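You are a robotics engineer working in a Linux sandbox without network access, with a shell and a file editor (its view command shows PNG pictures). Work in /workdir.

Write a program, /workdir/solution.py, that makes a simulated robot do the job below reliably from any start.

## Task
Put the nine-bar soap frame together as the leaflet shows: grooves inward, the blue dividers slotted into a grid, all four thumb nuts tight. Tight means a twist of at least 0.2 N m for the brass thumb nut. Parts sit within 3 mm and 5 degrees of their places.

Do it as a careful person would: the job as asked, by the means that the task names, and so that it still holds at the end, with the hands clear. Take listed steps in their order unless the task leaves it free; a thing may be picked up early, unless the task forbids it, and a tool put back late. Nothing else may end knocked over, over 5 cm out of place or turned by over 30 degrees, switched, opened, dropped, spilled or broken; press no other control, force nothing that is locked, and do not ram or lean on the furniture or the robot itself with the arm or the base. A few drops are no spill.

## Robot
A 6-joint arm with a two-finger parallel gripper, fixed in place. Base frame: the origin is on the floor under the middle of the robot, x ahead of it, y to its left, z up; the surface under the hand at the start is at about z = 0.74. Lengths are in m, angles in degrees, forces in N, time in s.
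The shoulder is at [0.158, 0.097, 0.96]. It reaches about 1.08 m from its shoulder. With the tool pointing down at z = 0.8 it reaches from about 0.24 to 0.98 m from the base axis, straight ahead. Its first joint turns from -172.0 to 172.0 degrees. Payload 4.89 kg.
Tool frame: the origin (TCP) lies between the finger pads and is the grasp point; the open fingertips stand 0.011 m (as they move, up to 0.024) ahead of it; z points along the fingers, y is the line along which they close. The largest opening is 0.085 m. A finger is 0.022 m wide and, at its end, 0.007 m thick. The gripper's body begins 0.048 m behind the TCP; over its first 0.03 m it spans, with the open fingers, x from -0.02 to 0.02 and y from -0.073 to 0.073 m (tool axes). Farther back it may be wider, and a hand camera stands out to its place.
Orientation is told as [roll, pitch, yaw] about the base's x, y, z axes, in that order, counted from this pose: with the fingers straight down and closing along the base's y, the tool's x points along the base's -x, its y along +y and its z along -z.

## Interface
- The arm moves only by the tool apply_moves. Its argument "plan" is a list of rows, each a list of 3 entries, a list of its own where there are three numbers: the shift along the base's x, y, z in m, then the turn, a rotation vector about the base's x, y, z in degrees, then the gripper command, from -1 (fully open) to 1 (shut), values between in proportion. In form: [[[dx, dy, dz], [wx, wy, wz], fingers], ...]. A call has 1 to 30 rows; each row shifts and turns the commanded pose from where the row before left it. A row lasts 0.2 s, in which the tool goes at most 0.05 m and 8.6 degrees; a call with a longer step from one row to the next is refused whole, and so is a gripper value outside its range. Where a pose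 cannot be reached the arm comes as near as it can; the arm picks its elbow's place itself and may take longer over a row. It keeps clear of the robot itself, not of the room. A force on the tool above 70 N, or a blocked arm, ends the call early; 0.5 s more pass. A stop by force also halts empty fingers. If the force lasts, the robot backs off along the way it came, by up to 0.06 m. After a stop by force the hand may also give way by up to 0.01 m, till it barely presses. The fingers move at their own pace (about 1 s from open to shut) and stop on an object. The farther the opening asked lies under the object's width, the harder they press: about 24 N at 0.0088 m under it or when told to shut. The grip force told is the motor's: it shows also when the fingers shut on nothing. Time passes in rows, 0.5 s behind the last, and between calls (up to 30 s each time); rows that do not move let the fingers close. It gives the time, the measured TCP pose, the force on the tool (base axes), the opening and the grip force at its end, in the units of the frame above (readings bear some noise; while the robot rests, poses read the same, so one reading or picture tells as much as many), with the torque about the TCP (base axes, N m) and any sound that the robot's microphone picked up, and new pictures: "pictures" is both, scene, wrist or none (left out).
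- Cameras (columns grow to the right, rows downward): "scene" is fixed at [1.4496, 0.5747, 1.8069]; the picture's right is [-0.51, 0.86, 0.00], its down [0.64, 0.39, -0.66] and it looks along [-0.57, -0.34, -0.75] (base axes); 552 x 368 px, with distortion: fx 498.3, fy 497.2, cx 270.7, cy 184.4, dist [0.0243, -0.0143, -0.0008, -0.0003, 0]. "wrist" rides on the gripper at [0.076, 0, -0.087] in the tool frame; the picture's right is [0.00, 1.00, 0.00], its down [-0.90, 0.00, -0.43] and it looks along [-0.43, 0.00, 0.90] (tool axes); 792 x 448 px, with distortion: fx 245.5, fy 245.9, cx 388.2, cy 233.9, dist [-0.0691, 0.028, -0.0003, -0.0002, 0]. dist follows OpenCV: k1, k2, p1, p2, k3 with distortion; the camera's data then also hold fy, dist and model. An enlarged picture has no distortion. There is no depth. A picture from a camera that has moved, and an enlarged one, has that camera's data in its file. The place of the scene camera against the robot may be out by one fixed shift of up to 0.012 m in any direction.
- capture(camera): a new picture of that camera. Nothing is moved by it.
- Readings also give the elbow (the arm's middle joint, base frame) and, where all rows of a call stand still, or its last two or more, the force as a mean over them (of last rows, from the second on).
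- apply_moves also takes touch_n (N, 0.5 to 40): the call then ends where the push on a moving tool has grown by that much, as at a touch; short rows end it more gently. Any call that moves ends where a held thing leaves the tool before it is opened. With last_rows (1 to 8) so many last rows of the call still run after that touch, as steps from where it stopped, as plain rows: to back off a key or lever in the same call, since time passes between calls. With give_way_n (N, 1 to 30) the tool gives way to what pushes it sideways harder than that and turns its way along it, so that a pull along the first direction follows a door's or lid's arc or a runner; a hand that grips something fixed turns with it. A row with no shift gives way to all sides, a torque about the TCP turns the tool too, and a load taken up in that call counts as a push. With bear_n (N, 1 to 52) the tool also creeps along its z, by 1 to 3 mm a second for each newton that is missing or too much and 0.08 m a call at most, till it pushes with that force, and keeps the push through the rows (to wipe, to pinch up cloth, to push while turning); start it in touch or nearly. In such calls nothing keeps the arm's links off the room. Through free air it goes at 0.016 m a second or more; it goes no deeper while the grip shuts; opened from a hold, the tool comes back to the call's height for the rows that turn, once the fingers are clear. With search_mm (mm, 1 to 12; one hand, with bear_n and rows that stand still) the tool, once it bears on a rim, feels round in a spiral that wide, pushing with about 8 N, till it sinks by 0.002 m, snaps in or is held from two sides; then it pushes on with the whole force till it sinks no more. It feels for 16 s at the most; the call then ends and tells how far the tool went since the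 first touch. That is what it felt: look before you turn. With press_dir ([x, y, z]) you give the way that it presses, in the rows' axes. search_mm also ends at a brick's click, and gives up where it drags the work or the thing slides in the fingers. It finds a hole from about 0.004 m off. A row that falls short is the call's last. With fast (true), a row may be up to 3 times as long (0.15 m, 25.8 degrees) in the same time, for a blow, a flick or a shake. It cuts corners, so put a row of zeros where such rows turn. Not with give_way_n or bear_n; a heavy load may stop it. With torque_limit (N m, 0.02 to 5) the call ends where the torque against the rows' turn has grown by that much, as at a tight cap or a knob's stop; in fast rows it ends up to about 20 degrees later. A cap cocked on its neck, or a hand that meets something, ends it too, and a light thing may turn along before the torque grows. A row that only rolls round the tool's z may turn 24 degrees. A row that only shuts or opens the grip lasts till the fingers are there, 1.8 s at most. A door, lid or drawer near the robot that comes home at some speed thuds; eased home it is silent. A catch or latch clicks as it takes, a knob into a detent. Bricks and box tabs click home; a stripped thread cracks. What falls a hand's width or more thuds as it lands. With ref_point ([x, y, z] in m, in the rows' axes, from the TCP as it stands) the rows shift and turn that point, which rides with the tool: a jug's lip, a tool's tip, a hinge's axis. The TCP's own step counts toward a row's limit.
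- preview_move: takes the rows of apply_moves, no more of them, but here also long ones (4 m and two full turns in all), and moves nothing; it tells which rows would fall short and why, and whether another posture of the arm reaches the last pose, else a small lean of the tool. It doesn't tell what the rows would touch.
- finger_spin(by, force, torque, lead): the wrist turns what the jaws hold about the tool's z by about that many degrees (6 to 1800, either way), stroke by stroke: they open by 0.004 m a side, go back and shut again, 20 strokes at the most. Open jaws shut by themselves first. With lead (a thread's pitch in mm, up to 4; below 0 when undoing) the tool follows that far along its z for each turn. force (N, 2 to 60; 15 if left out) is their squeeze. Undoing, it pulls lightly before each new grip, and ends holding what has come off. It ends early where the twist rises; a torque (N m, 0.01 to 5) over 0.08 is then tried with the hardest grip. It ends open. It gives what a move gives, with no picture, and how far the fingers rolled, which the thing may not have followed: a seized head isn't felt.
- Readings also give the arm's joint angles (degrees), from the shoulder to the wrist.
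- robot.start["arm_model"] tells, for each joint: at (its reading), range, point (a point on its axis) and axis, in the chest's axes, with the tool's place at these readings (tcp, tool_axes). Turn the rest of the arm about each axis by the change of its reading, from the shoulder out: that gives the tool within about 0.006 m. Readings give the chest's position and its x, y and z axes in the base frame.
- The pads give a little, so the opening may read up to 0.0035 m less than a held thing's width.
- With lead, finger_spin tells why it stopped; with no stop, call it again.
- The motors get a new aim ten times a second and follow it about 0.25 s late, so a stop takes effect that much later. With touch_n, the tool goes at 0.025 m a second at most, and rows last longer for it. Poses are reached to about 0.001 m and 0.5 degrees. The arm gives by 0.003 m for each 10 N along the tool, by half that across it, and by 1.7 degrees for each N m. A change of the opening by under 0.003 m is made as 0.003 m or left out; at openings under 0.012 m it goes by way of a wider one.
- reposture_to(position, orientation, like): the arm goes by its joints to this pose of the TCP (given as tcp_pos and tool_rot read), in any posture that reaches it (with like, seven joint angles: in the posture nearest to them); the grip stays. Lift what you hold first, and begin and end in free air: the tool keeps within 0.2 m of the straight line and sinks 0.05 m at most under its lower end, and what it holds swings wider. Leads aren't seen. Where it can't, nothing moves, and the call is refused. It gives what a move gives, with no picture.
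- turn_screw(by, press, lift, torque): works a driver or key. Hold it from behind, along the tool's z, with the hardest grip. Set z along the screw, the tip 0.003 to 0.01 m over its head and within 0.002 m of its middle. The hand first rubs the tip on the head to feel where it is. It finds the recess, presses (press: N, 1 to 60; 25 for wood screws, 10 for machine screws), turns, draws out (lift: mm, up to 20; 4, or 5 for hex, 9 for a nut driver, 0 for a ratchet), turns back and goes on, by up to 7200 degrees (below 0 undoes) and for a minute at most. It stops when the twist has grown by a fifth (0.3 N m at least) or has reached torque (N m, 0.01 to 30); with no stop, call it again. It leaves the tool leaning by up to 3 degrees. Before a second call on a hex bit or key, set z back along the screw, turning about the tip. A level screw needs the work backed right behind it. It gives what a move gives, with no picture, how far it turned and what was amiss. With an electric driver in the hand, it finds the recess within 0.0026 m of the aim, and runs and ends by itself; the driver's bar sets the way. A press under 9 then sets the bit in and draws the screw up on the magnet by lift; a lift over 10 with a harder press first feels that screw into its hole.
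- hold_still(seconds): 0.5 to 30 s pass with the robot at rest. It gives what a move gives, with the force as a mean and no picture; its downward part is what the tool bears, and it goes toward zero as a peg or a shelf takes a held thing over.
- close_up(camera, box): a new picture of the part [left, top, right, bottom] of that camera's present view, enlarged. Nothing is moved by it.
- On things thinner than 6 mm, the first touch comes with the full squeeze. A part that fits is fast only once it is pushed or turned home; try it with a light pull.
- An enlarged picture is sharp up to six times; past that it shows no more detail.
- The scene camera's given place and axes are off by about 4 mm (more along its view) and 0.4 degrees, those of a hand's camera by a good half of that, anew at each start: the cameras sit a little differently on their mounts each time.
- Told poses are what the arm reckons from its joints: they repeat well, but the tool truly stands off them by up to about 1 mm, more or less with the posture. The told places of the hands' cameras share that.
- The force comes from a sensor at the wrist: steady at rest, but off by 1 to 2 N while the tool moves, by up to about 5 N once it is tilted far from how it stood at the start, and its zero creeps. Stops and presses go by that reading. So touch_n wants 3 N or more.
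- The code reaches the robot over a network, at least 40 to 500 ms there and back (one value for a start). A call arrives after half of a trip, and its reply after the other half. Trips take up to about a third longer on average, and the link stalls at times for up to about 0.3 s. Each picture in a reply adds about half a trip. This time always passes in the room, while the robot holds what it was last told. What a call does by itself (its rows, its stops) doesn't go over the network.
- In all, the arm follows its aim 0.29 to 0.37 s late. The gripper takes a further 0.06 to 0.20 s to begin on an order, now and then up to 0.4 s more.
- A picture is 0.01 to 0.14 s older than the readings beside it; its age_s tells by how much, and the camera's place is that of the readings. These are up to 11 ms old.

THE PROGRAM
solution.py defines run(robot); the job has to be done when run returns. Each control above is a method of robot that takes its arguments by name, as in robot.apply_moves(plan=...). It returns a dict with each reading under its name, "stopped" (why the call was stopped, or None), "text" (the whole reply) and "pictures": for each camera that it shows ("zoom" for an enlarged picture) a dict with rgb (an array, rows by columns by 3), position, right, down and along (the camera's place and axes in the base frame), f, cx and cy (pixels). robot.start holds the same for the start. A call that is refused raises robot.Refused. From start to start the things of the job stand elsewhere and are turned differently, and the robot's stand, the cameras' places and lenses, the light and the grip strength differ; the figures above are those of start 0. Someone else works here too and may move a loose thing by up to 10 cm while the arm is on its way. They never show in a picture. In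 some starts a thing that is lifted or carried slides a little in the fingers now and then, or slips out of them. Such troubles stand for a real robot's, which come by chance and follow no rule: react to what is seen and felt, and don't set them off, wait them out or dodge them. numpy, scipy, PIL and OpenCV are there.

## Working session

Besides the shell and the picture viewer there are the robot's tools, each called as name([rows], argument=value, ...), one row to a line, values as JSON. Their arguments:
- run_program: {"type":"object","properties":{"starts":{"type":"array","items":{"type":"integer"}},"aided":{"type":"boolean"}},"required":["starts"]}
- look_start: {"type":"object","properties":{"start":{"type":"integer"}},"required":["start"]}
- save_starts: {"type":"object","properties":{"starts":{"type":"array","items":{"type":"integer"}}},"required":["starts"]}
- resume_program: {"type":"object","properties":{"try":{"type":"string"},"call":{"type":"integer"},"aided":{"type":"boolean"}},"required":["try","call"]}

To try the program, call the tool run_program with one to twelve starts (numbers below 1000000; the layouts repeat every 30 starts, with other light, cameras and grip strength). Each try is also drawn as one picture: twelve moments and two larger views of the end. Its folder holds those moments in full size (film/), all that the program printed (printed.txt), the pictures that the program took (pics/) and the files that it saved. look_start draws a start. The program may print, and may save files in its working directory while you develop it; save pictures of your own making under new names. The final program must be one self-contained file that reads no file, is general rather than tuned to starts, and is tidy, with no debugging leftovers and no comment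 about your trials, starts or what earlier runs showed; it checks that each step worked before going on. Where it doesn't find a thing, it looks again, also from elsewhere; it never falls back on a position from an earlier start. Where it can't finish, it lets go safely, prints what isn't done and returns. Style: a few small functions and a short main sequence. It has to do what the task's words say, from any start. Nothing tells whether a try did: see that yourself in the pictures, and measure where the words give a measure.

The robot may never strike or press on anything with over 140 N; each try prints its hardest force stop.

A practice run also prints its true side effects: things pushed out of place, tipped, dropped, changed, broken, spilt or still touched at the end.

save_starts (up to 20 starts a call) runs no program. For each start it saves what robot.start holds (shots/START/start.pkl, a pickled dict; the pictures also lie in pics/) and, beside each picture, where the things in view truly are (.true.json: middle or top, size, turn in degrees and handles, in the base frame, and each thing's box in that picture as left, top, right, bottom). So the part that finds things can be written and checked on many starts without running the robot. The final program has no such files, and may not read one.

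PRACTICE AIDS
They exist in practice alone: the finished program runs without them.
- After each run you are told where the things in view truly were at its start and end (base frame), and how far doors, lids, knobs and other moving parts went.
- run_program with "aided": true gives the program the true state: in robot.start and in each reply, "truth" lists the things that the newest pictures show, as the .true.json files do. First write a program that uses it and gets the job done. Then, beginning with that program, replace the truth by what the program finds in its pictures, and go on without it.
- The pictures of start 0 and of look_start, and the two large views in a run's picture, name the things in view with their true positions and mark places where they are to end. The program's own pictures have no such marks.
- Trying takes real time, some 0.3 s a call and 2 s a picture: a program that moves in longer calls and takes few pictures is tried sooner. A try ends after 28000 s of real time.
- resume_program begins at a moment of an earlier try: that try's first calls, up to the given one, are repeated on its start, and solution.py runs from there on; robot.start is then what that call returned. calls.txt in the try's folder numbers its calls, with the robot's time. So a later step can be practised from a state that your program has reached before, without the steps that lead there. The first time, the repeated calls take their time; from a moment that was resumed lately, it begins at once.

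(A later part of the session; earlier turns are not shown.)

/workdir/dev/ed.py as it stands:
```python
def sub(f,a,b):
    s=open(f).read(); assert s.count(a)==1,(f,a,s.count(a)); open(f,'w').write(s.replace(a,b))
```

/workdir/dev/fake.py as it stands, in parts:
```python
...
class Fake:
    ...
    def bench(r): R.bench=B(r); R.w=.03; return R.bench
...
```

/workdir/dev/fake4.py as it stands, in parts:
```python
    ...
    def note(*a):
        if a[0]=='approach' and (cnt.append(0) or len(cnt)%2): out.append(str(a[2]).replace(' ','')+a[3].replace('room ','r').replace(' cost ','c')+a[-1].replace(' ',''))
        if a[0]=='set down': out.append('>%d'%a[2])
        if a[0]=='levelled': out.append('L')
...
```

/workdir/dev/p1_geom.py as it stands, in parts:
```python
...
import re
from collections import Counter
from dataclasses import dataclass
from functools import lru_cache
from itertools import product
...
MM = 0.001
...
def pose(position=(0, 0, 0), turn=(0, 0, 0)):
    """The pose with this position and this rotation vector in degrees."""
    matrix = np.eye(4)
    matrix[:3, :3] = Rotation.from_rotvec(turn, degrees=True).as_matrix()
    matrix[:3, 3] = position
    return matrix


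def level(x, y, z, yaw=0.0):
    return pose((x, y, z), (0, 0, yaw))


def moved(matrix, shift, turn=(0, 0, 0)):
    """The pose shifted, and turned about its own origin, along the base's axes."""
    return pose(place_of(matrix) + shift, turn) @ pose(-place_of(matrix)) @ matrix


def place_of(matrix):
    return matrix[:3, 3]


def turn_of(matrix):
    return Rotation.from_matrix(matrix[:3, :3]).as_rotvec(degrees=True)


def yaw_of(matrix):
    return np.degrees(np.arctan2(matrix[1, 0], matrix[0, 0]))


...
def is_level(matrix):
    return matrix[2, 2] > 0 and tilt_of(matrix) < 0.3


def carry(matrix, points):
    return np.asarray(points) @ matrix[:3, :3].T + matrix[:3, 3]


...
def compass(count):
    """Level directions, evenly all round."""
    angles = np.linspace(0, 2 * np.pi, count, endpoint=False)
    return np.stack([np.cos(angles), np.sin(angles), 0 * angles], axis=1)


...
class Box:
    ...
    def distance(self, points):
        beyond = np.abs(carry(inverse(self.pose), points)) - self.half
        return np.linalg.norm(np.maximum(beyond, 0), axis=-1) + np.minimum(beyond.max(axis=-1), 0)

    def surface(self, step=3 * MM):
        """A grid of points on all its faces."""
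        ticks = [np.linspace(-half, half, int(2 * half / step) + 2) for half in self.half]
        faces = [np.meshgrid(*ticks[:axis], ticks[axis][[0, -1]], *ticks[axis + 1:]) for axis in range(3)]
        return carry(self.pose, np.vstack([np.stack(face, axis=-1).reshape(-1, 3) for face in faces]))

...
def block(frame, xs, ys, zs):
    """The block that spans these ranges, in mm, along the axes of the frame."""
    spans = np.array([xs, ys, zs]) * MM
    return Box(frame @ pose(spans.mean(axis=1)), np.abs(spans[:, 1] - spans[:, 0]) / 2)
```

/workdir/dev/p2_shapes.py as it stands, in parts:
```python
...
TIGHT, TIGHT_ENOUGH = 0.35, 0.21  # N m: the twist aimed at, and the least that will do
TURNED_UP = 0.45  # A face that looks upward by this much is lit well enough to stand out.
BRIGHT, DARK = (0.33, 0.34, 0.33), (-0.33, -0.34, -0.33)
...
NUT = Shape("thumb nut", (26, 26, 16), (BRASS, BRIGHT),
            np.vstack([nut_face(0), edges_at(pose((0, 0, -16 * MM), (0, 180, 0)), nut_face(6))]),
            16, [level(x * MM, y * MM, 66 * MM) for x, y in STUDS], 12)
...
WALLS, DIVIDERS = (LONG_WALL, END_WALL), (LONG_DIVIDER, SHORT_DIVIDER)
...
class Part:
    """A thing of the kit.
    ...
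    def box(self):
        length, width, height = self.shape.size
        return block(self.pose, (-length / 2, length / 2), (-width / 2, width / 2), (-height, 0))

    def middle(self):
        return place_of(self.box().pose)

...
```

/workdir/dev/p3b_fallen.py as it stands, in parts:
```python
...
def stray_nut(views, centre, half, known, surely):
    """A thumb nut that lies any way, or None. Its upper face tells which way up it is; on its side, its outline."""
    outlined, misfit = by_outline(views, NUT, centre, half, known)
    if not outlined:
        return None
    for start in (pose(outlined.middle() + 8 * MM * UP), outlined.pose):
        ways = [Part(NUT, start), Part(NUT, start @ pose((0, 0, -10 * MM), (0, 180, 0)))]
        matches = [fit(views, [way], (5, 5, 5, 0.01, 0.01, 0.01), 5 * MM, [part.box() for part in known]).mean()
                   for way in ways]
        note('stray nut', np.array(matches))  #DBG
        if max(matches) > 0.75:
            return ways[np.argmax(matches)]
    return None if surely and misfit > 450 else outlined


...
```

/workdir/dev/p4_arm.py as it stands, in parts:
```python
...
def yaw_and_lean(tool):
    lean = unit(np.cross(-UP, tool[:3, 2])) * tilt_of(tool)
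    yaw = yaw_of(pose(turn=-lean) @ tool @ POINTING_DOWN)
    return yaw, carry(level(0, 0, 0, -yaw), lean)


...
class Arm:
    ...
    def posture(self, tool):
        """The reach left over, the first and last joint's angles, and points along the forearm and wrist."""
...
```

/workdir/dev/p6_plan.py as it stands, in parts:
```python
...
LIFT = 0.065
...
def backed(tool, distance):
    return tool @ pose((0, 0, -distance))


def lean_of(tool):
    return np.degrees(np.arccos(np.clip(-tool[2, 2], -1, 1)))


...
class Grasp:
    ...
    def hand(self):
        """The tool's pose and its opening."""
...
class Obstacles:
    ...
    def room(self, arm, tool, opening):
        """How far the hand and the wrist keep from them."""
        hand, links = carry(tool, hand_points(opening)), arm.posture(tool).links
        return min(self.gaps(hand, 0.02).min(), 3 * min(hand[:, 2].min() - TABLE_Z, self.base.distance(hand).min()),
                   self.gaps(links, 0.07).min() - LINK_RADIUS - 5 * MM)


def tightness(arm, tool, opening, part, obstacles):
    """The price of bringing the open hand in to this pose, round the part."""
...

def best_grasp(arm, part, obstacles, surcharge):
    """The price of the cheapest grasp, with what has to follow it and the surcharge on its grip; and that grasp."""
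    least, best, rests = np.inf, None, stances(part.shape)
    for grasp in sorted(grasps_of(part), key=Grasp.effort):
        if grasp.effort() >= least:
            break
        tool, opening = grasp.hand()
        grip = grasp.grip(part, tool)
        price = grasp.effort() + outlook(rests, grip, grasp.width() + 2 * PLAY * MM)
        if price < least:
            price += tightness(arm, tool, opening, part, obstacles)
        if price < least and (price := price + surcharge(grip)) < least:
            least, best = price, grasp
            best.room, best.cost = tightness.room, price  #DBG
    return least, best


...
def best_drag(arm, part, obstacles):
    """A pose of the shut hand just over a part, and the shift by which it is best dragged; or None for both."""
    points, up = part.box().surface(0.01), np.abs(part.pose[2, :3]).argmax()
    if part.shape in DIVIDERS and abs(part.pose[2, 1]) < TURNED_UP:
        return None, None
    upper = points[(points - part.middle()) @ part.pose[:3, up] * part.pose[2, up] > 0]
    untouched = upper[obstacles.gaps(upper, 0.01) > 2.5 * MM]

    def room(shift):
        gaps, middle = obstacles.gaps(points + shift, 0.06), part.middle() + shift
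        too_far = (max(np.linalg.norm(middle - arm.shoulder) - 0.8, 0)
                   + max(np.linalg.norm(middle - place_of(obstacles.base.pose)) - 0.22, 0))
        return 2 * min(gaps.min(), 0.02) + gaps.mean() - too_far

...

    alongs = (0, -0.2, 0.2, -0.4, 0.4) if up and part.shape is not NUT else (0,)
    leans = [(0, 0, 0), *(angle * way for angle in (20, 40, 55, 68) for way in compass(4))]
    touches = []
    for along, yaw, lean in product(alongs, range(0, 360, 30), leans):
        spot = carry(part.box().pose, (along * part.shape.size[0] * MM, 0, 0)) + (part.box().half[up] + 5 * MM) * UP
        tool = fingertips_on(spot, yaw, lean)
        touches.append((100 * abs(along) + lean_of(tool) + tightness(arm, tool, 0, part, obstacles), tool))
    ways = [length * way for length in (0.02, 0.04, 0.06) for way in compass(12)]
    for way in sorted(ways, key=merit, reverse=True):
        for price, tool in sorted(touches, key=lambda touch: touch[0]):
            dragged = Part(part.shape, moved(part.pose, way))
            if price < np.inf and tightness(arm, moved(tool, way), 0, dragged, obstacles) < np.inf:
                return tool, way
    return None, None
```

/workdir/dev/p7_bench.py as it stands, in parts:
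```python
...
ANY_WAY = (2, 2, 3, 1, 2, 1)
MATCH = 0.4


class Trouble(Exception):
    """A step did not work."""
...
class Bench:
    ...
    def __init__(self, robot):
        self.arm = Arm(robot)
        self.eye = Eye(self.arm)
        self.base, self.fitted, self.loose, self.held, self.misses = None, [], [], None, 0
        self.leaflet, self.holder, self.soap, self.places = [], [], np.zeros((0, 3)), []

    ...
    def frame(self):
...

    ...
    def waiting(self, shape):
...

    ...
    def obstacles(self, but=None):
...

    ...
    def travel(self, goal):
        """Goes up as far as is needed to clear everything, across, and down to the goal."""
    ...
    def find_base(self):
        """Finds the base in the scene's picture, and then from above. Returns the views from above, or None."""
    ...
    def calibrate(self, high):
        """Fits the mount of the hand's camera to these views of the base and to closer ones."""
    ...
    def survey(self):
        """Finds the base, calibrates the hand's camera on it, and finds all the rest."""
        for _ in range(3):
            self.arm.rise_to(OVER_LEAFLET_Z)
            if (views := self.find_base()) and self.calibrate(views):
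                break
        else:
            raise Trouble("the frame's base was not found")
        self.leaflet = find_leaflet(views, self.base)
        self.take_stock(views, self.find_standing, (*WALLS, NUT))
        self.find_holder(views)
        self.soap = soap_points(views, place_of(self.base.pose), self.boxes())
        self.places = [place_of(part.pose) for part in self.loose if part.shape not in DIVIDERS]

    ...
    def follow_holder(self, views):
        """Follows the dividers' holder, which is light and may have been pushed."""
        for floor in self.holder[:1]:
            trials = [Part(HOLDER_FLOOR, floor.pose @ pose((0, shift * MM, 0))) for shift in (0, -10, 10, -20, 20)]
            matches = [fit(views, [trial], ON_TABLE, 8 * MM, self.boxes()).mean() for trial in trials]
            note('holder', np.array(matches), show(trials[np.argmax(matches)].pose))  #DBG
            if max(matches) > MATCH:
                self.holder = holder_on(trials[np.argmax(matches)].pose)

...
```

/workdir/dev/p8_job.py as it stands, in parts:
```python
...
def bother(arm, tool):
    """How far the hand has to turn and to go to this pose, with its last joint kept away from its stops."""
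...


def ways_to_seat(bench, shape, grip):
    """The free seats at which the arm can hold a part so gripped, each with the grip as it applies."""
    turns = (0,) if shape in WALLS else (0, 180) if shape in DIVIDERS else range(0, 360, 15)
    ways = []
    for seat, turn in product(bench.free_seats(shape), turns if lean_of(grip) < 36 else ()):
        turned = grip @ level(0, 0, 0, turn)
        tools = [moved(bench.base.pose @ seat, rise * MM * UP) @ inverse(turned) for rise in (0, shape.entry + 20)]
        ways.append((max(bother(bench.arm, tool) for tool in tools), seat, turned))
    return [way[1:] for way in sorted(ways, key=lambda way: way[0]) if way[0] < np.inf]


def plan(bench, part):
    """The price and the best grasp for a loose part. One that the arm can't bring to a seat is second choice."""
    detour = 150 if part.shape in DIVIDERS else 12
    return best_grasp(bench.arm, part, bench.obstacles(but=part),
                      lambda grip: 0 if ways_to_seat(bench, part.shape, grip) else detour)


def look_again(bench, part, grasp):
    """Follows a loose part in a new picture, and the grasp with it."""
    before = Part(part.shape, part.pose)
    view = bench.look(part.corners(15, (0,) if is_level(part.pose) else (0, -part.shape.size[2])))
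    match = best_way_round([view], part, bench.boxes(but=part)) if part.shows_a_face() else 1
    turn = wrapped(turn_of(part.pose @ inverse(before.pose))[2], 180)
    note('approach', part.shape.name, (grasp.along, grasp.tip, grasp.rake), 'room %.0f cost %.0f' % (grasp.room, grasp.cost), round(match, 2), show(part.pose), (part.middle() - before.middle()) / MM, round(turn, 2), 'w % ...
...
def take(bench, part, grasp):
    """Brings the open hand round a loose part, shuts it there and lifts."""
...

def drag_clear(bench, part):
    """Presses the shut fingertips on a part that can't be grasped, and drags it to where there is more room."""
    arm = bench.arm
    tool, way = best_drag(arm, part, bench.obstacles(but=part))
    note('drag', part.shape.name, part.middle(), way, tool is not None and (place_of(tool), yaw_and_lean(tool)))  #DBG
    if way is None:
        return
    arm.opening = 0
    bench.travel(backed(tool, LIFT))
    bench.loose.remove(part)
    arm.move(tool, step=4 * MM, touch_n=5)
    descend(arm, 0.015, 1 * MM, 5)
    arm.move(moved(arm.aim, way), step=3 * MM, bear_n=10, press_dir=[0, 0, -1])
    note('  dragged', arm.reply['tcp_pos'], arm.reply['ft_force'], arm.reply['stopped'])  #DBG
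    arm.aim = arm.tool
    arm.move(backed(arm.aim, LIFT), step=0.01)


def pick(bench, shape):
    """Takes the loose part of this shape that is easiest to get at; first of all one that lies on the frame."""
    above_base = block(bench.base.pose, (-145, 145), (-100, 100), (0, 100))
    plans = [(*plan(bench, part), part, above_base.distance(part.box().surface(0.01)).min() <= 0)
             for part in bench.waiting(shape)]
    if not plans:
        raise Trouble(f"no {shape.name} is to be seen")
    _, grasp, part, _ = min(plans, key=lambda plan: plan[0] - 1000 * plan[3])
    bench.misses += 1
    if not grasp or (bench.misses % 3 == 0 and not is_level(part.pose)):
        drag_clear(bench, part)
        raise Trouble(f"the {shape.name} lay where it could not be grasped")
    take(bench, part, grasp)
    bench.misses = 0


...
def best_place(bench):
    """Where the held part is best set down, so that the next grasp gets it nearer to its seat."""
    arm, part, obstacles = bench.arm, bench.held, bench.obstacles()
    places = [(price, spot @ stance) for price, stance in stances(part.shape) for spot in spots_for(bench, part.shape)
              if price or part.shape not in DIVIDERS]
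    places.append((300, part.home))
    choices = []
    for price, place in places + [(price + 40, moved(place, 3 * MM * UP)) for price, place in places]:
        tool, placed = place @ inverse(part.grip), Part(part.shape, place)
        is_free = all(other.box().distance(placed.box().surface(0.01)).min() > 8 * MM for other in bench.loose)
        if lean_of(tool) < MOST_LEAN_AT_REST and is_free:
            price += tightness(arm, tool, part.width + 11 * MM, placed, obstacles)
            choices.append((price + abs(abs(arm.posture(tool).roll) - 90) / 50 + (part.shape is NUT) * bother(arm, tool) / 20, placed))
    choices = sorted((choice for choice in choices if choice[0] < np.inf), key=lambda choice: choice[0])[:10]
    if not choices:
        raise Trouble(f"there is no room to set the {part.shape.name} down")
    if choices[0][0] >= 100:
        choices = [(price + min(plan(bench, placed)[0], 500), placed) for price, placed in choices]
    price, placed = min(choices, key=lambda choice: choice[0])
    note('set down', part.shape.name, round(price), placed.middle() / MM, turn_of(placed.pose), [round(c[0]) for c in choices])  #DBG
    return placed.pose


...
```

```bash
cd /workdir/dev; cat ed.py; cat build.py; cat x_log.py; sed -n 1,200p fake.py
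```

```text
def sub(f,a,b):
    s=open(f).read(); assert s.count(a)==1,(f,a,s.count(a)); open(f,'w').write(s.replace(a,b))
import glob,sys,os
d=os.path.dirname(os.path.abspath(__file__))
src=''.join(open(f).read() for f in sorted(glob.glob(d+'/p[0-9]*.py'))).rstrip('\n')+'\n'
if len(sys.argv)==1: src=''.join(l for l in src.splitlines(True) if '#DBG' not in l)
for extra in sys.argv[1:]: src+='\n\n'+open(os.path.join(d,extra)).read()
compile(src,'solution.py','exec')
open(d+'/../solution.py','w').write(src); print(len(src.splitlines()),'lines')
import time as _time
np.set_printoptions(precision=2, suppress=True, linewidth=200, legacy='1.25')
_log = open('log.txt', 'w'); _calls = open('replies.txt', 'w'); _n = [0]
def note(*a): print('[%d]' % _n[0], *a, file=_log, flush=True)
def show(T): return '%s yaw %.2f' % (np.round(place_of(T) * 1000, 1), yaw_of(T))
class _Logged:
    def __init__(self, robot):
        self._r = robot; self.start = robot.start; self.Refused = robot.Refused; self._last = robot.start; self._known = []; self._truth(robot.start, True)
    def _truth(self, r, quiet=False):
        th = r.get('truth')
        if not th: return
        th = th if isinstance(th, list) else th['things']; l = self._last
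        R = Rotation.from_euler('xyz', l['tool_rot'], degrees=True).as_matrix() @ np.diag([-1, 1, -1])
        for t in th:
            c = np.array(t['centre']); rel = (c - l['tcp_pos']) @ R * 1000
            if l['gripper_force'] > 5 and l['grip_width'] > .001 and np.linalg.norm(rel) < 70 and abs(rel[1]) < 4 and 'base' not in t['name']:
                note('  TRUE held', t['name'], 'top', np.round(rel - (0, 0, t['size'][2] * 500), 0), 'tilt', t['tilt'], 'tool', l['tool_rot'], 'z', t['foot_top_z'])
            elif not any(k[0] == t['name'] and np.linalg.norm(k[1] - c) < .003 for k in self._known):
                self._known.append((t['name'], c))
                if not quiet: note('  TRUE new', t['name'], t['centre'], t['yaw'], 'tilt', t['tilt'], t['foot_top_z'])
    def __getattr__(self, name):
        def call(**k):
            r = getattr(self._r, name)(**k); _n[0] += 1
            print('[%d]' % _n[0], name, {a: b for a, b in k.items() if a != 'plan'}, len(k.get('plan', ())), 'cpu %.0f' % _time.process_time(), r['text'].replace('\n', ' | '), file=_calls, flush=True)
            if 'tcp_pos' in r: self._last = r
            if r.get('stopped') and 'as much as was asked' not in r['stopped'] and name != 'finger_spin': note('STOP', r['stopped'][:160], r.get('tcp_pos'), r.get('grip_width'))
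            if 'sound' in r['text'].lower() or 'thud' in r['text']: note('SOUND', [x for x in r['text'].split('\n') if 'sound' in x.lower() or 'thud' in x])
            self._truth(r)
            return r
        return call
_run = run
def run(robot): _run(_Logged(robot))
import sys; sys.path.insert(0,'..')
import lib; from lib import *; from truthlib import *
from multiprocessing import Pool
NAMES={'long wall':LONG_WALL,'end wall':END_WALL,'long divider strip':LONG_DIVIDER,'short divider strip':SHORT_DIVIDER,'brass thumb nut':NUT,'frame base':BASE}
LEAF={1:(.759,-.294,173),4:(.789,-.287,173),6:(.788,-.346,-179),7:(.829,-.302,-176),9:(.884,-.478,180)}
class Fake:
    class Refused(Exception): pass
    def __init__(s,k):
        s.start=start(k); s.r=dict(s.start); s.T=Arm(s).tool; s.t=0; s.worst={}; s.bench=None; s.calls=0; s.nutz=[]
    def reply(s,stopped=None,**k):
        s.calls+=1
        return dict(tcp_pos=place_of(s.T).copy(),tool_rot=Rotation.from_matrix((s.T@POINTING_DOWN)[:3,:3]).as_euler('xyz',degrees=True),grip_width=s.w,stopped=stopped,gripper_force=0,ft_force=0,wrist_torque=0,**k)
    def rec(s,key,v,tag):
        if v<s.worst.get(key,(9,))[0]: s.worst[key]=(v,tag)
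    def apply_moves(s,plan,**o):
        assert 1<=len(plan)<=30
        b=s.bench; fn=[f.name for f in __import__('traceback').extract_stack()]; tag=[f for f in fn if f in('approach','pick','take','hover','set_down','inspect','screw_down','survey','press_home','level_in_hand','lower_wall','lower_divider','lower_nut','let_go','withdraw','start_afresh','complete','drag_clear','install')][-1]
        for sh,tu,g in plan:
            assert np.linalg.norm(sh)<=.05 and np.linalg.norm(tu)<=8.6,(sh,tu)
            s.T=moved(s.T,sh,tu); s.t+=.2
            s.w=.0425*(1-g)
            if g==1 and (b.held or tag=='take'): s.w=b.held.width if b.held else s.part.width
            p=b.arm.posture(s.T); s.rec('slack',p.slack,tag); s.rec('roll',(172-abs(p.roll))/1000,tag)
            pts=carry(s.T,hand_points(s.w))
            if s.leaf:
                s.rec('leaf',s.leaf.distance(pts).min(),tag); s.rec('leaflink',s.leaf.distance(p.links).min()-LINK_RADIUS,tag)
            if b.held:
                h=Part(b.held.shape,s.T@b.held.grip); hp=h.corners(0,(0,-h.shape.size[2])); hp=np.vstack([through([hp[i],hp[j]],.01) for i,j in((1,5),(3,7),(1,3),(5,7))])
                if s.leaf: s.rec('leafheld',s.leaf.distance(hp).min(),tag+' '+h.shape.name)
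                for o_ in b.loose: s.rec('held-loose',o_.box().distance(hp).min(),tag+' '+h.shape.name)
                if b.held.shape is NUT and 'carry_round' in fn: s.nutz.append(hp[:,2].min())
                if 'travel' in fn:
                    for o_ in b.fitted: s.rec('held-fitted',o_.box().distance(hp).min(),tag+' '+h.shape.name)
            if 'travel' in fn:
                for o_ in b.loose+b.fitted+b.holder: s.rec('hand',o_.box().distance(pts).min(),tag+' '+o_.shape.name+str(np.round(carry(inverse(b.base.pose),place_of(s.T))/MM)))
        s.t+=.9
        return s.reply()
    def finger_spin(s,**k): s.w=.039; s.w=.039; return s.reply('rose to the torque asked',**{'fingers rolled':0,'strokes':0})
    def capture(s,camera): return s.start
    def close_up(s,camera,box):
        assert box[2]>box[0] and box[3]>box[1] and min(box)>=0 and box[2]<=792 and box[3]<=448,box
        c=s.T@s.bench.eye.seat; s.t+=.3
        return {'pictures':{'zoom':dict(rgb=np.zeros((8,8,3)),position=c[:3,3],right=c[:3,0],down=c[:3,1],along=c[:3,2],f=300,cx=4,cy=4)}}
def job(k):
    th=things(k); R=Fake(k); out=[]
    def parts(shape): return [Part(shape,level(*t['centre'][:2],TABLE_Z+shape.rest*MM,t['yaw'])) for t in th if NAMES.get(t['name']) is shape]
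    L=[(*t['centre'][:2],t['yaw']) for t in th if t['name']=='leaflet'] or ([LEAF[k]] if k in LEAF else [])
    face=pose(turn=(LEAFLET_SLOPE,0,0))@pose((0,LEAFLET.size[1]*MM/2,0))
    leaf=[Part(LEAFLET,level(x,y,TABLE_Z,yaw)@pose((0,-.0965,0))@face) for x,y,yaw in L]; R.leaf=leaf[0].box() if leaf else None
    lib.fit=lib.match_of=lambda *a,**k:np.ones(2); lib.mottle=lambda *a:0; lib.find_leaflet=lambda *a:leaf; lib.soap_points=lambda *a:np.zeros((0,3))
    lib.search=lambda views,shape,*a,**k:[(1,p) for p in parts(shape)]
    def note(*a):
        if a[0]=='approach' and (n.append(0) or len(n)%2): out.append('%s%s'%(a[1][0]+a[1].split()[1][0],'' if not any(a[2]) or 'div' in a[1] and not a[2][2] and a[2][0] in (0,-15) else str(a[2]).replace(' ','')+a[3].replace('room ','r').replace(' cost ','c')))
        if a[0] in('dragged','  high'): out.append(str(a[:2]))
    n=[]
    lib.note=note; lib.print=lambda *a:None if 'together' in a[0] else out.append(' '.join(map(str,a))[:80])
    B=lib.Bench; pk=lib.take
    def bench(r): R.bench=B(r); R.w=.03; return R.bench
    def pick(b,part,g): R.part=part; pk(b,part,g)
    lib.Bench=bench; lib.take=pick
    try: lib.run(R)
    finally: lib.Bench=B; lib.take=pk
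    out.append('nutz mean %.0f max %.0f'%((np.mean(R.nutz)-.74)/MM,(max(R.nutz)-.74)/MM))
    return '%d t=%.0f n=%d %s\n      %s'%(k,R.t,R.calls,' '.join(out)[:330],' '.join('%s %.0f(%s)'%(a,v/MM,t) for a,(v,t) in R.worst.items() if v<{'slack':.003,'roll':.002}.get(a,.008)))
if __name__=='__main__':
    for o in Pool(2).imap(job,[int(a) for a in sys.argv[1:]] or range(30)): print(o.rstrip(),flush=True)
```

```bash
cd /workdir/dev; cat fake3.py; echo ------; cat fake4.py; echo -----; cat x_inject2.py; echo ----; cat t21.py; cat lib.py
```

```text
# dry run of the recoveries from the injected drops of run 024
import sys,time; from fake import *; from drops import drop,keys,pickle
FOUND=pickle.load(open('found024.pkl','rb'))
def case(key):
    if FOUND[key] is None: return key+' not found'
    d=drop(key); k=int(key.split(':')[0]); shape=d['shape']; R=Fake(k); out=[]; t0=time.process_time()
    lib.fit=lib.match_of=lambda *a,**k:np.ones(2)
    b=R.bench=Bench(R); R.w=.03; b.base=d['frame'][0]; b.fitted=d['frame'][1:]; b.leaflet=d['leaflet']; b.loose=d['loose']; b.holder=d['holder']; b.soap=d['soap']
    R.leaf=b.leaflet[0].box() if b.leaflet else None
    b.places=[np.array(t['centre']) for t in things(k) if 'wall' in t['name'] or 'nut' in t['name']]
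    for s in KIT[:KIT.index(shape)]:
        for seat in b.free_seats(s):
            b.fitted.append(Part(s,b.base.pose@seat,seat=seat))
        b.loose=[p for p in b.loose if p.shape is not s]
    b.loose=[p for p in b.loose if p.shape is not shape or shape in DIVIDERS]
    p=Part(shape,FOUND[key]); cnt=[]
    def note(*a):
        if a[0]=='approach' and (cnt.append(0) or len(cnt)%2): out.append(str(a[2]).replace(' ','')+a[3].replace('room ','r').replace(' cost ','c')+a[-1].replace(' ',''))
        if a[0]=='set down': out.append('>%d'%a[2])
        if a[0]=='levelled': out.append('L')
    lib.note=note; pk=lib.take; b.adopt(p)
    desc='%s %s at%s up%s r%.2f'%(key,shape.name,np.round(carry(inverse(b.base.pose),p.middle())/MM).astype(int),np.round(p.pose[2,:3],1),np.linalg.norm((p.middle()-b.arm.shoulder)[:2]))
    if p.seat is not None: return 'seat '+desc
    def take(b,part,g): R.part=part; pk(b,part,g)
    lib.take=take
    b.find_lost=lambda place:b.loose.append(R.part)
    dc=lib.drag_clear
    def drag(b,part):
        tool,way=best_drag(b.arm,part,b.obstacles(but=part)); out.append('DRAG%s'%(way is not None and (np.round(way[:2]/MM).astype(int).tolist(),round(lean_of(tool))),))
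        dc(b,part)
        if way is not None: part.pose=moved(part.pose,way); b.loose.append(part)
    lib.drag_clear=drag
    def install(b,shape):
        for i in range(4):
            try: return lib.install(b,shape)
            except Trouble as t:
                if 'could not be grasped' not in str(t) or i==3: raise
    R.T=b.arm.aim=hand_down((*place_of(b.base.pose)[:2],1.08),b.arm.posture(hand_down(place_of(b.base.pose),0)).swing); b.arm.reply=R.reply()
    try:
        while p.seat is None and b.free_seats(shape): install(b,shape)
        res='ok  '
    except Trouble as t: res='FAIL'; out.append(str(t)[:24])
    finally: lib.take=pk; lib.drag_clear=dc
    return '%s %s: %s | %s %.0fs'%(res,desc,' '.join(o for o in out if not re.match(r'\((0|-15),0,0\)r\d+c\dw',o))[:200],' '.join('%s %.0f(%s)'%(a,v/MM,t) for a,(v,t) in R.worst.items() if v<{'slack':.002,'roll':.002}.get(a,.004)),time.process_time()-t0)
if __name__=='__main__':
    for o in Pool(2).imap(case,sys.argv[1:] or keys()): print(o,flush=True)
------
# dry run of the recoveries of the dividers dropped in run 027 (and 024)
import sys,time; from fake import *; from drops import pickle,holder_parts,SH
from t16 import nums
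FOUND={f'{r[0]}:{r[1]}':r for r in pickle.load(open('found027.pkl','rb'))}
KEYS='0:165 0:269 5:266 6:165 6:247 12:160 13:184 13:281 14:174 19:165 19:254 21:153 21:309'.split()
def setup(key):
    k,n,sh,T,known=FOUND[key]; shape={'long':LONG_DIVIDER,'short':SHORT_DIVIDER}[sh]; R=Fake(k); b=R.bench=Bench(R); R.w=.03
    L=open(f'../runs/027_start{k}/log.txt').read().split('\n')
    x=nums([l for l in L if 'calibrated' in l][-1].split('calibrated')[1]); b.base=Part(BASE,level(*np.array(x[1:4])*MM,x[4]))
    for name,P in known:
        p=Part(SH[name],P)
        if p.shape is LEAFLET: b.leaflet=[p]; continue
        for seat in b.free_seats(p.shape):
            if np.linalg.norm(place_of(b.base.pose@seat)-place_of(P))<.01: p.seat=seat; p.pose=b.base.pose@seat
        (b.loose if p.seat is None else b.fitted).append(p)
    if shape is SHORT_DIVIDER:
        b.loose=[p for p in b.loose if p.shape is not LONG_DIVIDER]
        b.fitted+=[Part(LONG_DIVIDER,b.base.pose@s,seat=s) for s in b.free_seats(LONG_DIVIDER)]
    th=things(k); d=[t for t in th if 'strip' in t['name']]
    b.holder=holder_parts(level(*np.mean([t['centre'] for t in d],axis=0),d[0]['yaw']))
    b.loose+=[Part(NUT,level(*t['centre'][:2],.756)) for t in th if 'nut' in t['name']]
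    R.leaf=b.leaflet[0].box(); p=Part(shape,T); come_to_rest(p)
    return R,b,p
def run_case(key,R,b,p):
    out=[]; t0=time.process_time(); shape=p.shape; lib.fit=lib.match_of=lambda *a,**k:np.ones(2); cnt=[]
    def note(*a):
        if a[0]=='approach' and (cnt.append(0) or len(cnt)%2): out.append(str(a[2]).replace(' ','')+a[3].replace('room ','r').replace(' cost ','c')+a[-1].replace(' ',''))
        if a[0]=='set down': out.append('>%d'%a[2])
        if a[0]=='levelled': out.append('L')
    lib.note=note; pk=lib.take; b.adopt(p)
    desc='%s %s at%s up%s r%.2f'%(key,shape.name,np.round(carry(inverse(b.base.pose),p.middle())/MM).astype(int),np.round(p.pose[2,:3],1),np.linalg.norm((p.middle()-b.arm.shoulder)[:2]))
    if p.seat is not None: return 'seat '+desc
    def take(b,part,g): R.part=part; pk(b,part,g)
    lib.take=take; b.find_lost=lambda place:b.loose.append(R.part); dc=lib.drag_clear
    def drag(b,part):
        tool,way=best_drag(b.arm,part,b.obstacles(but=part)); out.append('DRAG%s'%(way is not None and (np.round((way@b.base.pose[:3,:2])/MM).astype(int).tolist(),round(lean_of(tool))),))
        dc(b,part)
        if way is not None: part.pose=moved(part.pose,way); b.loose.append(part)
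    lib.drag_clear=drag
    def install(b,shape):
        for i in range(4):
            try: return lib.install(b,shape)
            except Trouble as t:
                if 'could not be grasped' not in str(t) or i==3: raise
    R.T=b.arm.aim=hand_down((*place_of(b.base.pose)[:2],1.08),b.arm.posture(hand_down(place_of(b.base.pose),0)).swing); b.arm.reply=R.reply()
    try:
        while p.seat is None and b.free_seats(shape): install(b,shape)
        res='ok  '
    except Trouble as t: res='FAIL'; out.append(str(t)[:24])
    finally: lib.take=pk; lib.drag_clear=dc
    return '%s %s: %s | %s %.0fs'%(res,desc,' '.join(o for o in out if not re.match(r'\((0|-15),0,0\)r\d+c\dw',o))[:200],' '.join('%s %.0f(%s)'%(a,v/MM,t) for a,(v,t) in R.worst.items() if v<{'slack':.002,'roll':.002}.get(a,.004)),time.process_time()-t0)
def case(key): return run_case(key,*setup(key))
if __name__=='__main__':
    for o in Pool(2).imap(case,sys.argv[1:] or KEYS): print(o,flush=True)
-----
import traceback as _tb
def _arm_drops(bench, rng, pending):
    arm, travel, rise_to = bench.arm, bench.travel, bench.arm.rise_to
    def cutter(part, lo):
        follow = arm.follow
        def cut(poses, **o):
            n = int(rng.integers(int(lo * (len(poses) - 2)), len(poses) - 1)); poses = (poses + 3 * poses[-1:])[:n + 3]
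            follow(poses, n * [0] + 3 * [part.width + 3 * MM]); follow(3 * poses[-1:], 3 * [0])
            note('INJECTED', part.shape.name, place_of(arm.tool), 'in base', carry(inverse(bench.base.pose), place_of(arm.tool)) / MM); return 'injected'
        return cut
    def due(where):
        part = bench.held
        if part and (part.shape, where) in pending:
            pending.remove((part.shape, where)); return part
    def wrapped_travel(goal):
        if 'hover' in [f.name for f in _tb.extract_stack()] and (part := due('way')):
            arm.follow = cutter(part, 0.1)
            try: travel(goal)
            finally: del arm.follow
        travel(goal)
    def wrapped_rise(height, step=0.04):
        if _tb.extract_stack()[-2].name == 'take' and (part := due('lift')):
            arm.follow = cutter(part, 0.8)
            try: return rise_to(height, step)
            finally: del arm.follow
        rise_to(height, step)
    bench.travel, arm.rise_to = wrapped_travel, wrapped_rise
def run(robot):
    rng = np.random.default_rng(int(abs(robot.start['tcp_pos'][0]) * 1e4) + 5)
    bench = Bench(_Logged(robot)); bench.survey(); pending = []; _arm_drops(bench, rng, pending)
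    free = bench.free_seats; given_up = []
    bench.free_seats = lambda shape: [] if shape in given_up else free(shape)
    afresh = start_afresh; count = [0]
    def capped(bench):
        count[0] += 1
        if count[0] > 5: raise StopIteration
        afresh(bench)
    globals()['start_afresh'] = capped
    for shape in KIT:
        count[0] = 0
        if shape in DIVIDERS and shape not in given_up: pending.append((shape, rng.choice(['lift', 'way'])))
        try: complete(bench, shape); note('DONE', shape.name, bench.arm.reply['time_s'])
        except (Trouble, StopIteration) as t:
            note('GAVE UP', t); print('GAVE UP', shape.name, t); withdraw(bench); bench.held = None
            if shape not in DIVIDERS: break
            given_up += DIVIDERS
    withdraw(bench)
----
from lib import *; from drops import fitin
ims=[]
for run,cs,T in (('029_start56',[276,278,280],level(.504,.008,.748,89)),('029_start48',[139,141,143],level(.664,.65,.748,89))):
    for v in trueviews(run,cs):
        P=Part(HOLDER_FLOOR,T); px=v.pixels(P.corners(0)); c=px.mean(axis=0).astype(int)
        im=cv2.resize(v.image.astype(np.uint8),None,fx=3,fy=3,interpolation=cv2.INTER_CUBIC)
        for q in px: cv2.circle(im,tuple(np.int32(q*3+1)),4,(255,0,0),-1)
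        x0,y0=max(c[0]*3-260,0),max(c[1]*3-200,0); ims.append(im[y0:y0+400,x0:x0+520])
savem(ims,'/workdir/pics/m3.png',cols=3)
import glob,os
_d=os.path.dirname(os.path.abspath(__file__))
exec(''.join(open(f).read() for f in sorted(glob.glob(_d+'/p[0-9]*.py'))))
from pic import load,save,rect,ax
def overlay(view,parts,others=(),sc=2,reach=0.7*MM):
    im=cv2.resize(view.image.astype(np.uint8),None,fx=sc,fy=sc,interpolation=cv2.INTER_CUBIC)
    for p in parts:
        oth=[*others,*(o.box() for o in parts if o is not p)]
        _,px,_=seen_edges(view,p,oth)
        if len(px)==0: continue
        m,w,*_=edge_equations(view,p,oth,reach)
        for q,ww in zip(px,w):
            cv2.circle(im,tuple(np.round(((q+.5)*sc-.5)*16).astype(int)),20,(0,255,0) if ww>.2 else (255,0,0),-1,cv2.LINE_AA,4)
    return im
def show(T): return '%s yaw %.2f rp %s'%(np.round(place_of(T)*1000,2),yaw_of(T),np.round(turn_of(level(0,0,0,-yaw_of(T))@T)[:2],2))
def rectv(v,T,axes,xr,yr,ppm,grid=5):
    xs=np.arange(xr[0],xr[1],1/ppm); ys=np.arange(yr[0],yr[1],1/ppm)
    P=carry(T,xs[None,:,None]*np.array(axes[0])/1000+ys[:,None,None]*np.array(axes[1])/1000)
    uv=v.pixels(P).astype(np.float32)
    im=cv2.remap(v.image.astype(np.uint8),uv[...,0],uv[...,1],cv2.INTER_CUBIC)
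    for x in range(int(np.ceil(xr[0]/grid))*grid,int(xr[1]),grid):
        u=int(round((x-xr[0])*ppm)); cv2.line(im,(u,0),(u,8),(255,0,0),1); cv2.putText(im,str(x),(u-8,20),0,.35,(255,0,0),1)
    for y in range(int(np.ceil(yr[0]/grid))*grid,int(yr[1]),grid):
        u=int(round((y-yr[0])*ppm)); cv2.line(im,(0,u),(8,u),(255,0,0),1); cv2.putText(im,str(y),(10,u+4),0,.35,(255,0,0),1)
    return im
np.set_printoptions(precision=2,suppress=True,linewidth=200)
def note(*a): print(*a)
SEAT=np.eye(4); SEAT[:3,:3]=Rotation.from_matrix(np.array([[0,1,0],[-.9,0,-.43],[-.43,0,.9]]).T).as_matrix(); SEAT[:3,3]=(.076,0,-.087)
def runviews(run,nums,opening=.03):
    fs=sorted(glob.glob(_d+f'/../runs/{run}/pics/*zoom.png'))
    vs=[View(load(fs[k])) for k in nums]
    for v in vs: v.blockers=hand_blocks(v.told@inverse(SEAT),opening)
    return vs
def savem(ims,path='/workdir/pics/m.png',cols=2):
    h=max(i.shape[0] for i in ims); w=max(i.shape[1] for i in ims); rows=-(-len(ims)//cols)
    out=np.zeros((rows*h,cols*w,3),np.uint8)
    for k,i in enumerate(ims): out[k//cols*h:k//cols*h+i.shape[0],k%cols*w:k%cols*w+i.shape[1]]=i
    cv2.imwrite(path,out[...,::-1])
def trueviews(run,calls):
    """Views exactly as the program had them at these close_up calls of a logged run."""
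    import json
    d=_d+f'/../runs/{run}/'; lines=[l for l in open(d+'replies.txt') if l.startswith('[')]
    log=open(d+'log.txt').read(); mount=nudge(np.array([float(x) for x in re.search(r'calibrated.*\[(.*?)\]\n',log)[1].split()]))
    def pic(f): j=json.load(open(f[:-3]+'json')); j['rgb']=cv2.imread(f)[...,::-1]; return j
    import sys; sys.path.insert(0,_d+'/..'); from truthlib import start
    st=start(int(run.split('start')[1]))
    class R: pass
    r=R(); r.start=st; arm=Arm(r); eye=Eye(arm); fs=sorted(glob.glob(d+'pics/*zoom.png')); k=0; out=[]
    for l in lines:
        n=int(l[1:l.index(']')]); m=re.search(r'tcp_pos: (\[.*?\]).*?tool_rot: (\[.*?\]).*?grip_width: ([\d.-]+)',l)
        if m: arm.reply=dict(tcp_pos=eval(m[1]),tool_rot=eval(m[2]),grip_width=float(m[3]))
        if ' close_up ' in l[:20]:
            if n in calls:
                v=View(pic(fs[k]),mount); v.told=moved(v.told,place_of(arm.tool)-place_of(eye.tool_in(v))); v.blockers=hand_blocks(eye.tool_in(v),arm.width); v.tool=arm.tool; out.append(v)
            k+=1
    return out
```

```bash
cd /workdir/dev; cat > /tmp/e1.py <<'EOF'
from ed import sub
sub('p7_bench.py','''            if max(matches) > MATCH:
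                self.holder = holder_on''','''            if max(matches) > GOOD_MATCH:
                self.holder = holder_on''')
sub('p7_bench.py','MATCH = 0.4\n','')
sub('p2_shapes.py','TURNED_UP = 0.45','MATCH, GOOD_MATCH = 0.4, 0.75  # shares of a part\'s edges that a picture bears out\nTURNED_UP = 0.45')
sub('p3b_fallen.py','if max(matches) > 0.75:','if max(matches) > GOOD_MATCH:')
# drags
sub('p6_plan.py','''    """A pose of the shut hand just over a part, and the shift by which it is best dragged; or None for both."""''',
'''    """A pose of the shut hand just over a part, and the shift by which it is best dragged; or None."""''')
sub('p6_plan.py','''        return None, None
    upper''','''        return None
    upper''')
sub('p6_plan.py','''    ways = [length * way for length in (0.02, 0.04, 0.06) for way in compass(12)]
    for way in sorted(ways, key=merit, reverse=True):
        for price, tool in sorted(touches, key=lambda touch: touch[0]):
            dragged = Part(part.shape, moved(part.pose, way))
            if price < np.inf and tightness(arm, moved(tool, way), 0, dragged, obstacles) < np.inf:
                return tool, way
    return None, None
''','''    ways = [length * way for length in (0.02, 0.04, 0.06, 0.09)
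            for way in carry(level(0, 0, 0, yaw_of(part.pose)), compass(12))]
    drags = []
    for way in sorted(ways, key=merit, reverse=True):
        dragged = Part(part.shape, moved(part.pose, way))
        for tool in cheapest_first(touches) if len(drags) < 12 else ():
            if tightness(arm, moved(tool, way), 0, dragged, obstacles) < np.inf:
                drags.append((tool, way))
                if best_grasp(arm, dragged, obstacles)[1]:
                    return drags[-1]
                break
    return drags[0] if drags else None
''')
sub('p6_plan.py','''def best_grasp(arm, part, obstacles, surcharge):
    """The price of the cheapest grasp, with what has to follow it and the surcharge on its grip; and that grasp."""''',
'''def cheapest_first(offers):
    """The choices among these pairs of a price and a choice that are possible at all, by their price."""
    return [choice for price, choice in sorted(offers, key=lambda offer: offer[0]) if price < np.inf]


def best_grasp(arm, part, obstacles, surcharge=lambda tool, grip: 0):
    """The price of the cheapest grasp, with what has to follow it and the surcharge on it; and that grasp."""''')
sub('p6_plan.py','price + surcharge(grip))','price + surcharge(tool, grip))')
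sub('p8_job.py','''        ways.append((max(bother(bench.arm, tool) for tool in tools), seat, turned))
    return [way[1:] for way in sorted(ways, key=lambda way: way[0]) if way[0] < np.inf]
''','''        ways.append((max(bother(bench.arm, tool) for tool in tools), (seat, turned)))
    return cheapest_first(ways)
''')
sub('p8_job.py','''    """The price and the best grasp for a loose part. One that the arm can't bring to a seat is second choice."""
    detour = 150 if part.shape in DIVIDERS else 12
    return best_grasp(bench.arm, part, bench.obstacles(but=part),
                      lambda grip: 0 if ways_to_seat(bench, part.shape, grip) else detour)
''','''    """The price and the best grasp for a loose part.

    One that has just missed, or that the arm can't bring to a seat, is second choice.
    """
    def surcharge(tool, grip):
        missed = sum(np.linalg.norm(place_of(tool) - place_of(miss)) < 12 * MM and abs(tool[:3, 1] @ miss[:3, 1]) > 0.9
                     for miss in bench.misses)
        detour = 0 if ways_to_seat(bench, part.shape, grip) else 150 if part.shape in DIVIDERS else 12
        return 60 * missed + detour

    return best_grasp(bench.arm, part, bench.obstacles(but=part), surcharge)
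''')
sub('p8_job.py','''def drag_clear(bench, part):
    """Presses the shut fingertips on a part that can't be grasped, and drags it to where there is more room."""
    arm = bench.arm
    tool, way = best_drag(arm, part, bench.obstacles(but=part))
    note('drag', part.shape.name, part.middle(), way, tool is not None and (place_of(tool), yaw_and_lean(tool)))  #DBG
    if way is None:
        return
    arm.opening = 0
    bench.travel(backed(tool, LIFT))
    bench.loose.remove(part)
''','''def drag_clear(bench, tool, way):
    """Presses the shut fingertips on a part that can't be grasped, and drags it to where there is more room."""
    arm = bench.arm
    note('drag', way, place_of(tool), yaw_and_lean(tool))  #DBG
    arm.opening, bench.misses = 0, []
    bench.travel(backed(tool, LIFT))
''')
sub('p8_job.py','''    """Takes the loose part of this shape that is easiest to get at; first of all one that lies on the frame."""
    above_base = block(bench.base.pose, (-145, 145), (-100, 100), (0, 100))
    plans = [(*plan(bench, part), part, above_base.distance(part.box().surface(0.01)).min() <= 0)
             for part in bench.waiting(shape)]
    if not plans:
        raise Trouble(f"no {shape.name} is to be seen")
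    _, grasp, part, _ = min(plans, key=lambda plan: plan[0] - 1000 * plan[3])
    bench.misses += 1
    if not grasp or (bench.misses % 3 == 0 and not is_level(part.pose)):
        drag_clear(bench, part)
        raise Trouble(f"the {shape.name} lay where it could not be grasped")
    take(bench, part, grasp)
    bench.misses = 0
''','''    """Takes the loose part of this shape that is nearest and easiest to get at; first one that lies on the frame."""
    above_base, plans = block(bench.base.pose, (-145, 145), (-100, 100), (0, 100)), []
    for part in bench.waiting(shape):
        (price, grasp), distance = plan(bench, part), above_base.distance(part.box().surface(0.01)).min()
        plans.append((price + (100 * distance if distance > 0 else -1000), grasp, part))
    if not plans:
        raise Trouble(f"no {shape.name} is to be seen")
    _, grasp, part = min(plans, key=lambda plan: plan[0])
    drag = (not grasp or len(bench.misses) > 1) and best_drag(bench.arm, part, bench.obstacles(but=part))
    if drag or not grasp:
        if drag:
            drag_clear(bench, *drag)
        bench.loose.remove(part)
        raise Trouble(f"the {shape.name} lay where it could not be grasped")
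    if not is_level(part.pose):
        bench.misses.append(grasp.hand()[0])
    take(bench, part, grasp)
    bench.misses = []
''')
sub('p7_bench.py','self.base, self.fitted, self.loose, self.held, self.misses = None, [], [], None, 0','self.base, self.fitted, self.loose, self.held, self.misses = None, [], [], None, []')
sub('p8_job.py','''            choices.append((price + abs(abs(arm.posture(tool).roll) - 90) / 50 + (part.shape is NUT) * bother(arm, tool) / 20, placed))
    choices = sorted((choice for choice in choices if choice[0] < np.inf), key=lambda choice: choice[0])[:10]
    if not choices:
        raise Trouble(f"there is no room to set the {part.shape.name} down")
    if choices[0][0] >= 100:
        choices = [(price + min(plan(bench, placed)[0], 500), placed) for price, placed in choices]
    price, placed = min(choices, key=lambda choice: choice[0])
    note('set down', part.shape.name, round(price), placed.middle() / MM, turn_of(placed.pose), [round(c[0]) for c in choices])  #DBG
    return placed.pose
''','''            price += bother(arm, tool) / 20 if part.shape is NUT else 0
            choices.append((price + abs(abs(arm.posture(tool).roll) - 90) / 50, placed))
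    least, best = np.inf, None
    for price, placed in sorted(choices, key=lambda choice: choice[0])[:40]:
        if 100 <= price < least - 30:
            price += min(plan(bench, placed)[0], 500)
        elif best:
            break
        if price < least:
            least, best = price, placed
    if not best:
        raise Trouble(f"there is no room to set the {part.shape.name} down")
    note('set down', part.shape.name, round(least), best.middle() / MM, turn_of(best.pose))  #DBG
    return best.pose
''')
sub('p7_bench.py','''            if (views := self.find_base()) and self.calibrate(views):
                break
''','''            with suppress(Trouble):
                if (views := self.find_base()) and self.calibrate(views):
                    break
''')
sub('p1_geom.py','from collections import Counter\n','from collections import Counter\nfrom contextlib import suppress\n')
for f in ('fake3.py','fake4.py'):
    s=open(f).read()
    a=s.index('    def drag(b,part):'); b=s.index('    lib.drag_clear=drag')
    s=s[:a]+'''    def drag(b,tool,way):
        out.append('DRAG%s'%((np.round((way@b.base.pose[:3,:2])/MM).astype(int).tolist(),round(lean_of(tool))),))
        dc(b,tool,way); part=min(b.waiting(shape),key=lambda q:q.box().distance(place_of(tool))); R.dragged=part; part.pose=moved(part.pose,way)
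'''+s[b:]
    s=s.replace("""                if 'could not be grasped' not in str(t) or i==3: raise
""","""                if 'could not be grasped' not in str(t) or i==3 or not getattr(R,'dragged',None): raise
                b.loose.append(R.dragged); R.dragged=None
""")
    open(f,'w').write(s)
EOF
python3 /tmp/e1.py 2>&1 || PYTHONPATH=. python3 /tmp/e1.py; export OMP_NUM_THREADS=1 OPENBLAS_NUM_THREADS=1; time python3 fake4.py
```

```text
Traceback (most recent call last):
  File "/tmp/e1.py", line 1, in <module>
    from ed import sub
ModuleNotFoundError: No module named 'ed'
ok   0:165 long divider at[ 50 -21  36] up[0.3 0.9 0. ] r0.59: (-15,0,18)r20c260w64 >148 (-15,-30,0)r6c46w3 L |  6s
ok   0:269 short divider at[25 -1 72] up[-0.1 -0.2  1. ] r0.61: L |  1s
ok   5:266 long divider at[175   2  -1] up[0.  0.9 0.5] r0.53: (85,-50,0)r5c70w3 L |  5s
ok   6:165 long divider at[-214    7   24] up[-0. -0.  1.] r0.52: L |  1s
ok   6:247 short divider at[-221  -13   10] up[-0. -1.  0.] r0.52: (0,0,-18)r14c263w64 >163 (0,45,0)r5c62w3 L |  9s
ok   12:160 long divider at[-142  -27   42] up[0.3 0.5 0.8] r0.52: (85,0,0)r8c32w3 L |  1s
ok   13:184 long divider at[203  46  25] up[-0. -0.  1.] r0.43: L |  1s
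ok   13:281 short divider at[153  -1  17] up[-0.   0.1  1. ] r0.48: (52,0,0)r7c15w3 L |  1s
ok   14:174 long divider at[-14 -26  35] up[ 0.3 -1.   0.2] r0.66: (-15,0,18)r20c263w64 >148 (-15,30,0)r6c46w3 L |  5s
ok   19:165 long divider at[-149   25   36] up[ 0.3 -0.9  0.4] r0.69: (-85,5,0)r6c45w3 L |  2s
ok   19:254 short divider at[-167   28   -1] up[-0.   1.   0.1] r0.70: DRAG([-12, -38], 0) (0,0,-18)r3c294w64 >147 (0,45,0)r10c46w3 L |  17s
ok   21:153 long divider at[-5 -2 28] up[-0.2 -1.   0. ] r0.68: (-15,0,-18)r20c261w64 >147 (-15,-35,0)r9c47w3 L |  6s
ok   21:309 short divider at[-222    2   23] up[-0.3 -0.9 -0.3] r0.72: (52,0,0)r17c10w3 (-52,45,0)r2c110w3 L | held-loose -1(take short divider) 3s
real	0m32.123s
user	0m55.966s
sys	0m0.198s
```

```bash
cd /workdir/dev; export OMP_NUM_THREADS=1 OPENBLAS_NUM_THREADS=1; time python3 fake.py 2>&1 | cut -c1-260
```

```text
0 t=611 n=210 lw lw(0,8,6)r20c11 lw ew ew ld ld sd sd tn tn tn tn nutz mean 32 max 40
1 t=644 n=222 lw(0,-4,0)r20c4 lw(-45,44,-6)r6c58 lw ew ew(-15,0,6)r9c9 ew ld ld sd sd tn tn tn tn(0,0,20)r9c15 nutz mean 36 max 50
2 t=571 n=198 lw lw(0,8,0)r20c8 ew(0,-4,0)r7c6 ew(0,-28,0)r17c28 ld ld sd sd tn tn tn tn nutz mean 33 max 40
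3 t=578 n=200 lw(0,-16,0)r20c16 lw(0,-36,0)r9c37 ew ew ld ld sd sd tn tn tn tn nutz mean 38 max 50
4 t=595 n=209 lw(0,-8,0)r20c8 lw(0,24,6)r20c26 lw ew ew ld ld sd sd tn tn tn tn nutz mean 48 max 100
5 t=632 n=218 lw lw(0,20,-12)r8c27 lw ew(-45,0,0)r12c9 ew ew(0,8,0)r20c8 ld ld sd sd tn tn tn tn nutz mean 36 max 50
6 t=563 n=199 lw(0,-8,0)r11c8 lw(0,20,0)r20c20 ew ew ld ld sd sd tn tn tn tn nutz mean 50 max 100
7 t=571 n=200 lw(0,16,0)r20c16 lw(0,-36,0)r9c37 ew ew ld ld sd sd tn tn tn tn nutz mean 47 max 100
8 t=576 n=202 lw lw(0,-8,0)r20c8 ew ew(0,-4,0)r6c7 ld ld sd sd tn tn tn tn nutz mean 36 max 50
9 t=622 n=213 lw(0,-20,0)r9c22 lw(30,-36,12)r9c48 lw ew ('dragged', np.float64(0.03999617420600742)) ew ld ld sd sd tn tn tn tn nutz mean 51 max 100
      slack 2(set_down)
10 t=613 n=212 lw lw ew ew(-45,16,-6)r5c46 ew ld ld sd sd tn tn tn tn nutz mean 34 max 50
11 t=611 n=213 lw lw(0,-12,0)r20c12 ew ew(0,32,-6)r20c34 ew ld ld sd sd tn tn tn tn nutz mean 32 max 40
12 t=567 n=200 lw lw(0,36,0)r9c37 ew ew ld ld sd sd tn tn tn tn nutz mean 33 max 40
13 t=580 n=201 lw lw ew ew ld ld sd sd tn tn tn tn nutz mean 36 max 50
14 t=573 n=199 lw lw(0,20,0)r20c20 ew ew ld ld sd sd tn tn tn tn nutz mean 32 max 40
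15 t=566 n=199 lw(0,-8,0)r20c8 lw(0,32,0)r14c32 ew ew(0,4,0)r6c8 ld ld sd sd tn tn tn tn nutz mean 49 max 100
16 t=609 n=213 lw lw ew ew(0,-8,-6)r6c14 ew ld ld sd sd tn tn tn tn nutz mean 36 max 50
17 t=615 n=212 lw lw ew ew(0,4,-6)r7c10 ew ld ld sd sd tn tn tn tn nutz mean 32 max 40
18 t=586 n=202 lw lw ew ew(15,0,0)r13c3 ld ld sd sd(0,0,-6)r20c4 tn tn tn tn nutz mean 35 max 50
19 t=587 n=203 lw lw ew ew ld ld sd sd tn tn tn tn nutz mean 34 max 50
20 t=612 n=211 lw lw(0,-8,12)r20c14 lw ew ew ld ld sd sd tn tn tn tn nutz mean 37 max 50
      slack 2(set_down)
21 t=579 n=200 lw lw ew ew ld ld sd sd tn tn tn tn nutz mean 33 max 50
22 t=561 n=198 lw lw(0,-4,0)r20c4 ew ew ld ld sd sd tn tn tn tn nutz mean 30 max 30
23 t=570 n=200 lw lw(0,-4,0)r20c4 ew ew ld ld sd sd tn tn tn tn nutz mean 32 max 40
24 t=607 n=212 lw lw(0,8,0)r20c8 ew ew(-30,0,0)r20c6 ew ld ld sd sd tn tn tn tn nutz mean 32 max 40
25 t=592 n=208 lw(0,-8,0)r20c8 lw(0,28,0)r20c28 ew ew(0,0,-6)r20c4 ew ld ld sd sd tn tn tn tn nutz mean 35 max 50
26 t=567 n=199 lw lw(0,-24,0)r20c24 ew(15,0,0)r11c3 ew ld ld sd sd tn tn tn tn nutz mean 34 max 50
27 t=579 n=202 lw(0,-4,0)r14c4 lw(0,-24,0)r20c24 ew ew ld ld sd sd tn tn tn(0,0,5)r9c5 tn nutz mean 48 max 100
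28 t=577 n=199 lw lw ew ew ld ld sd sd tn tn tn tn nutz mean 35 max 50
29 t=568 n=200 lw lw(0,8,0)r20c8 ew ew ld ld sd sd tn tn tn tn nutz mean 32 max 40
real	3m6.677s
user	6m0.273s
sys	0m0.329s
```

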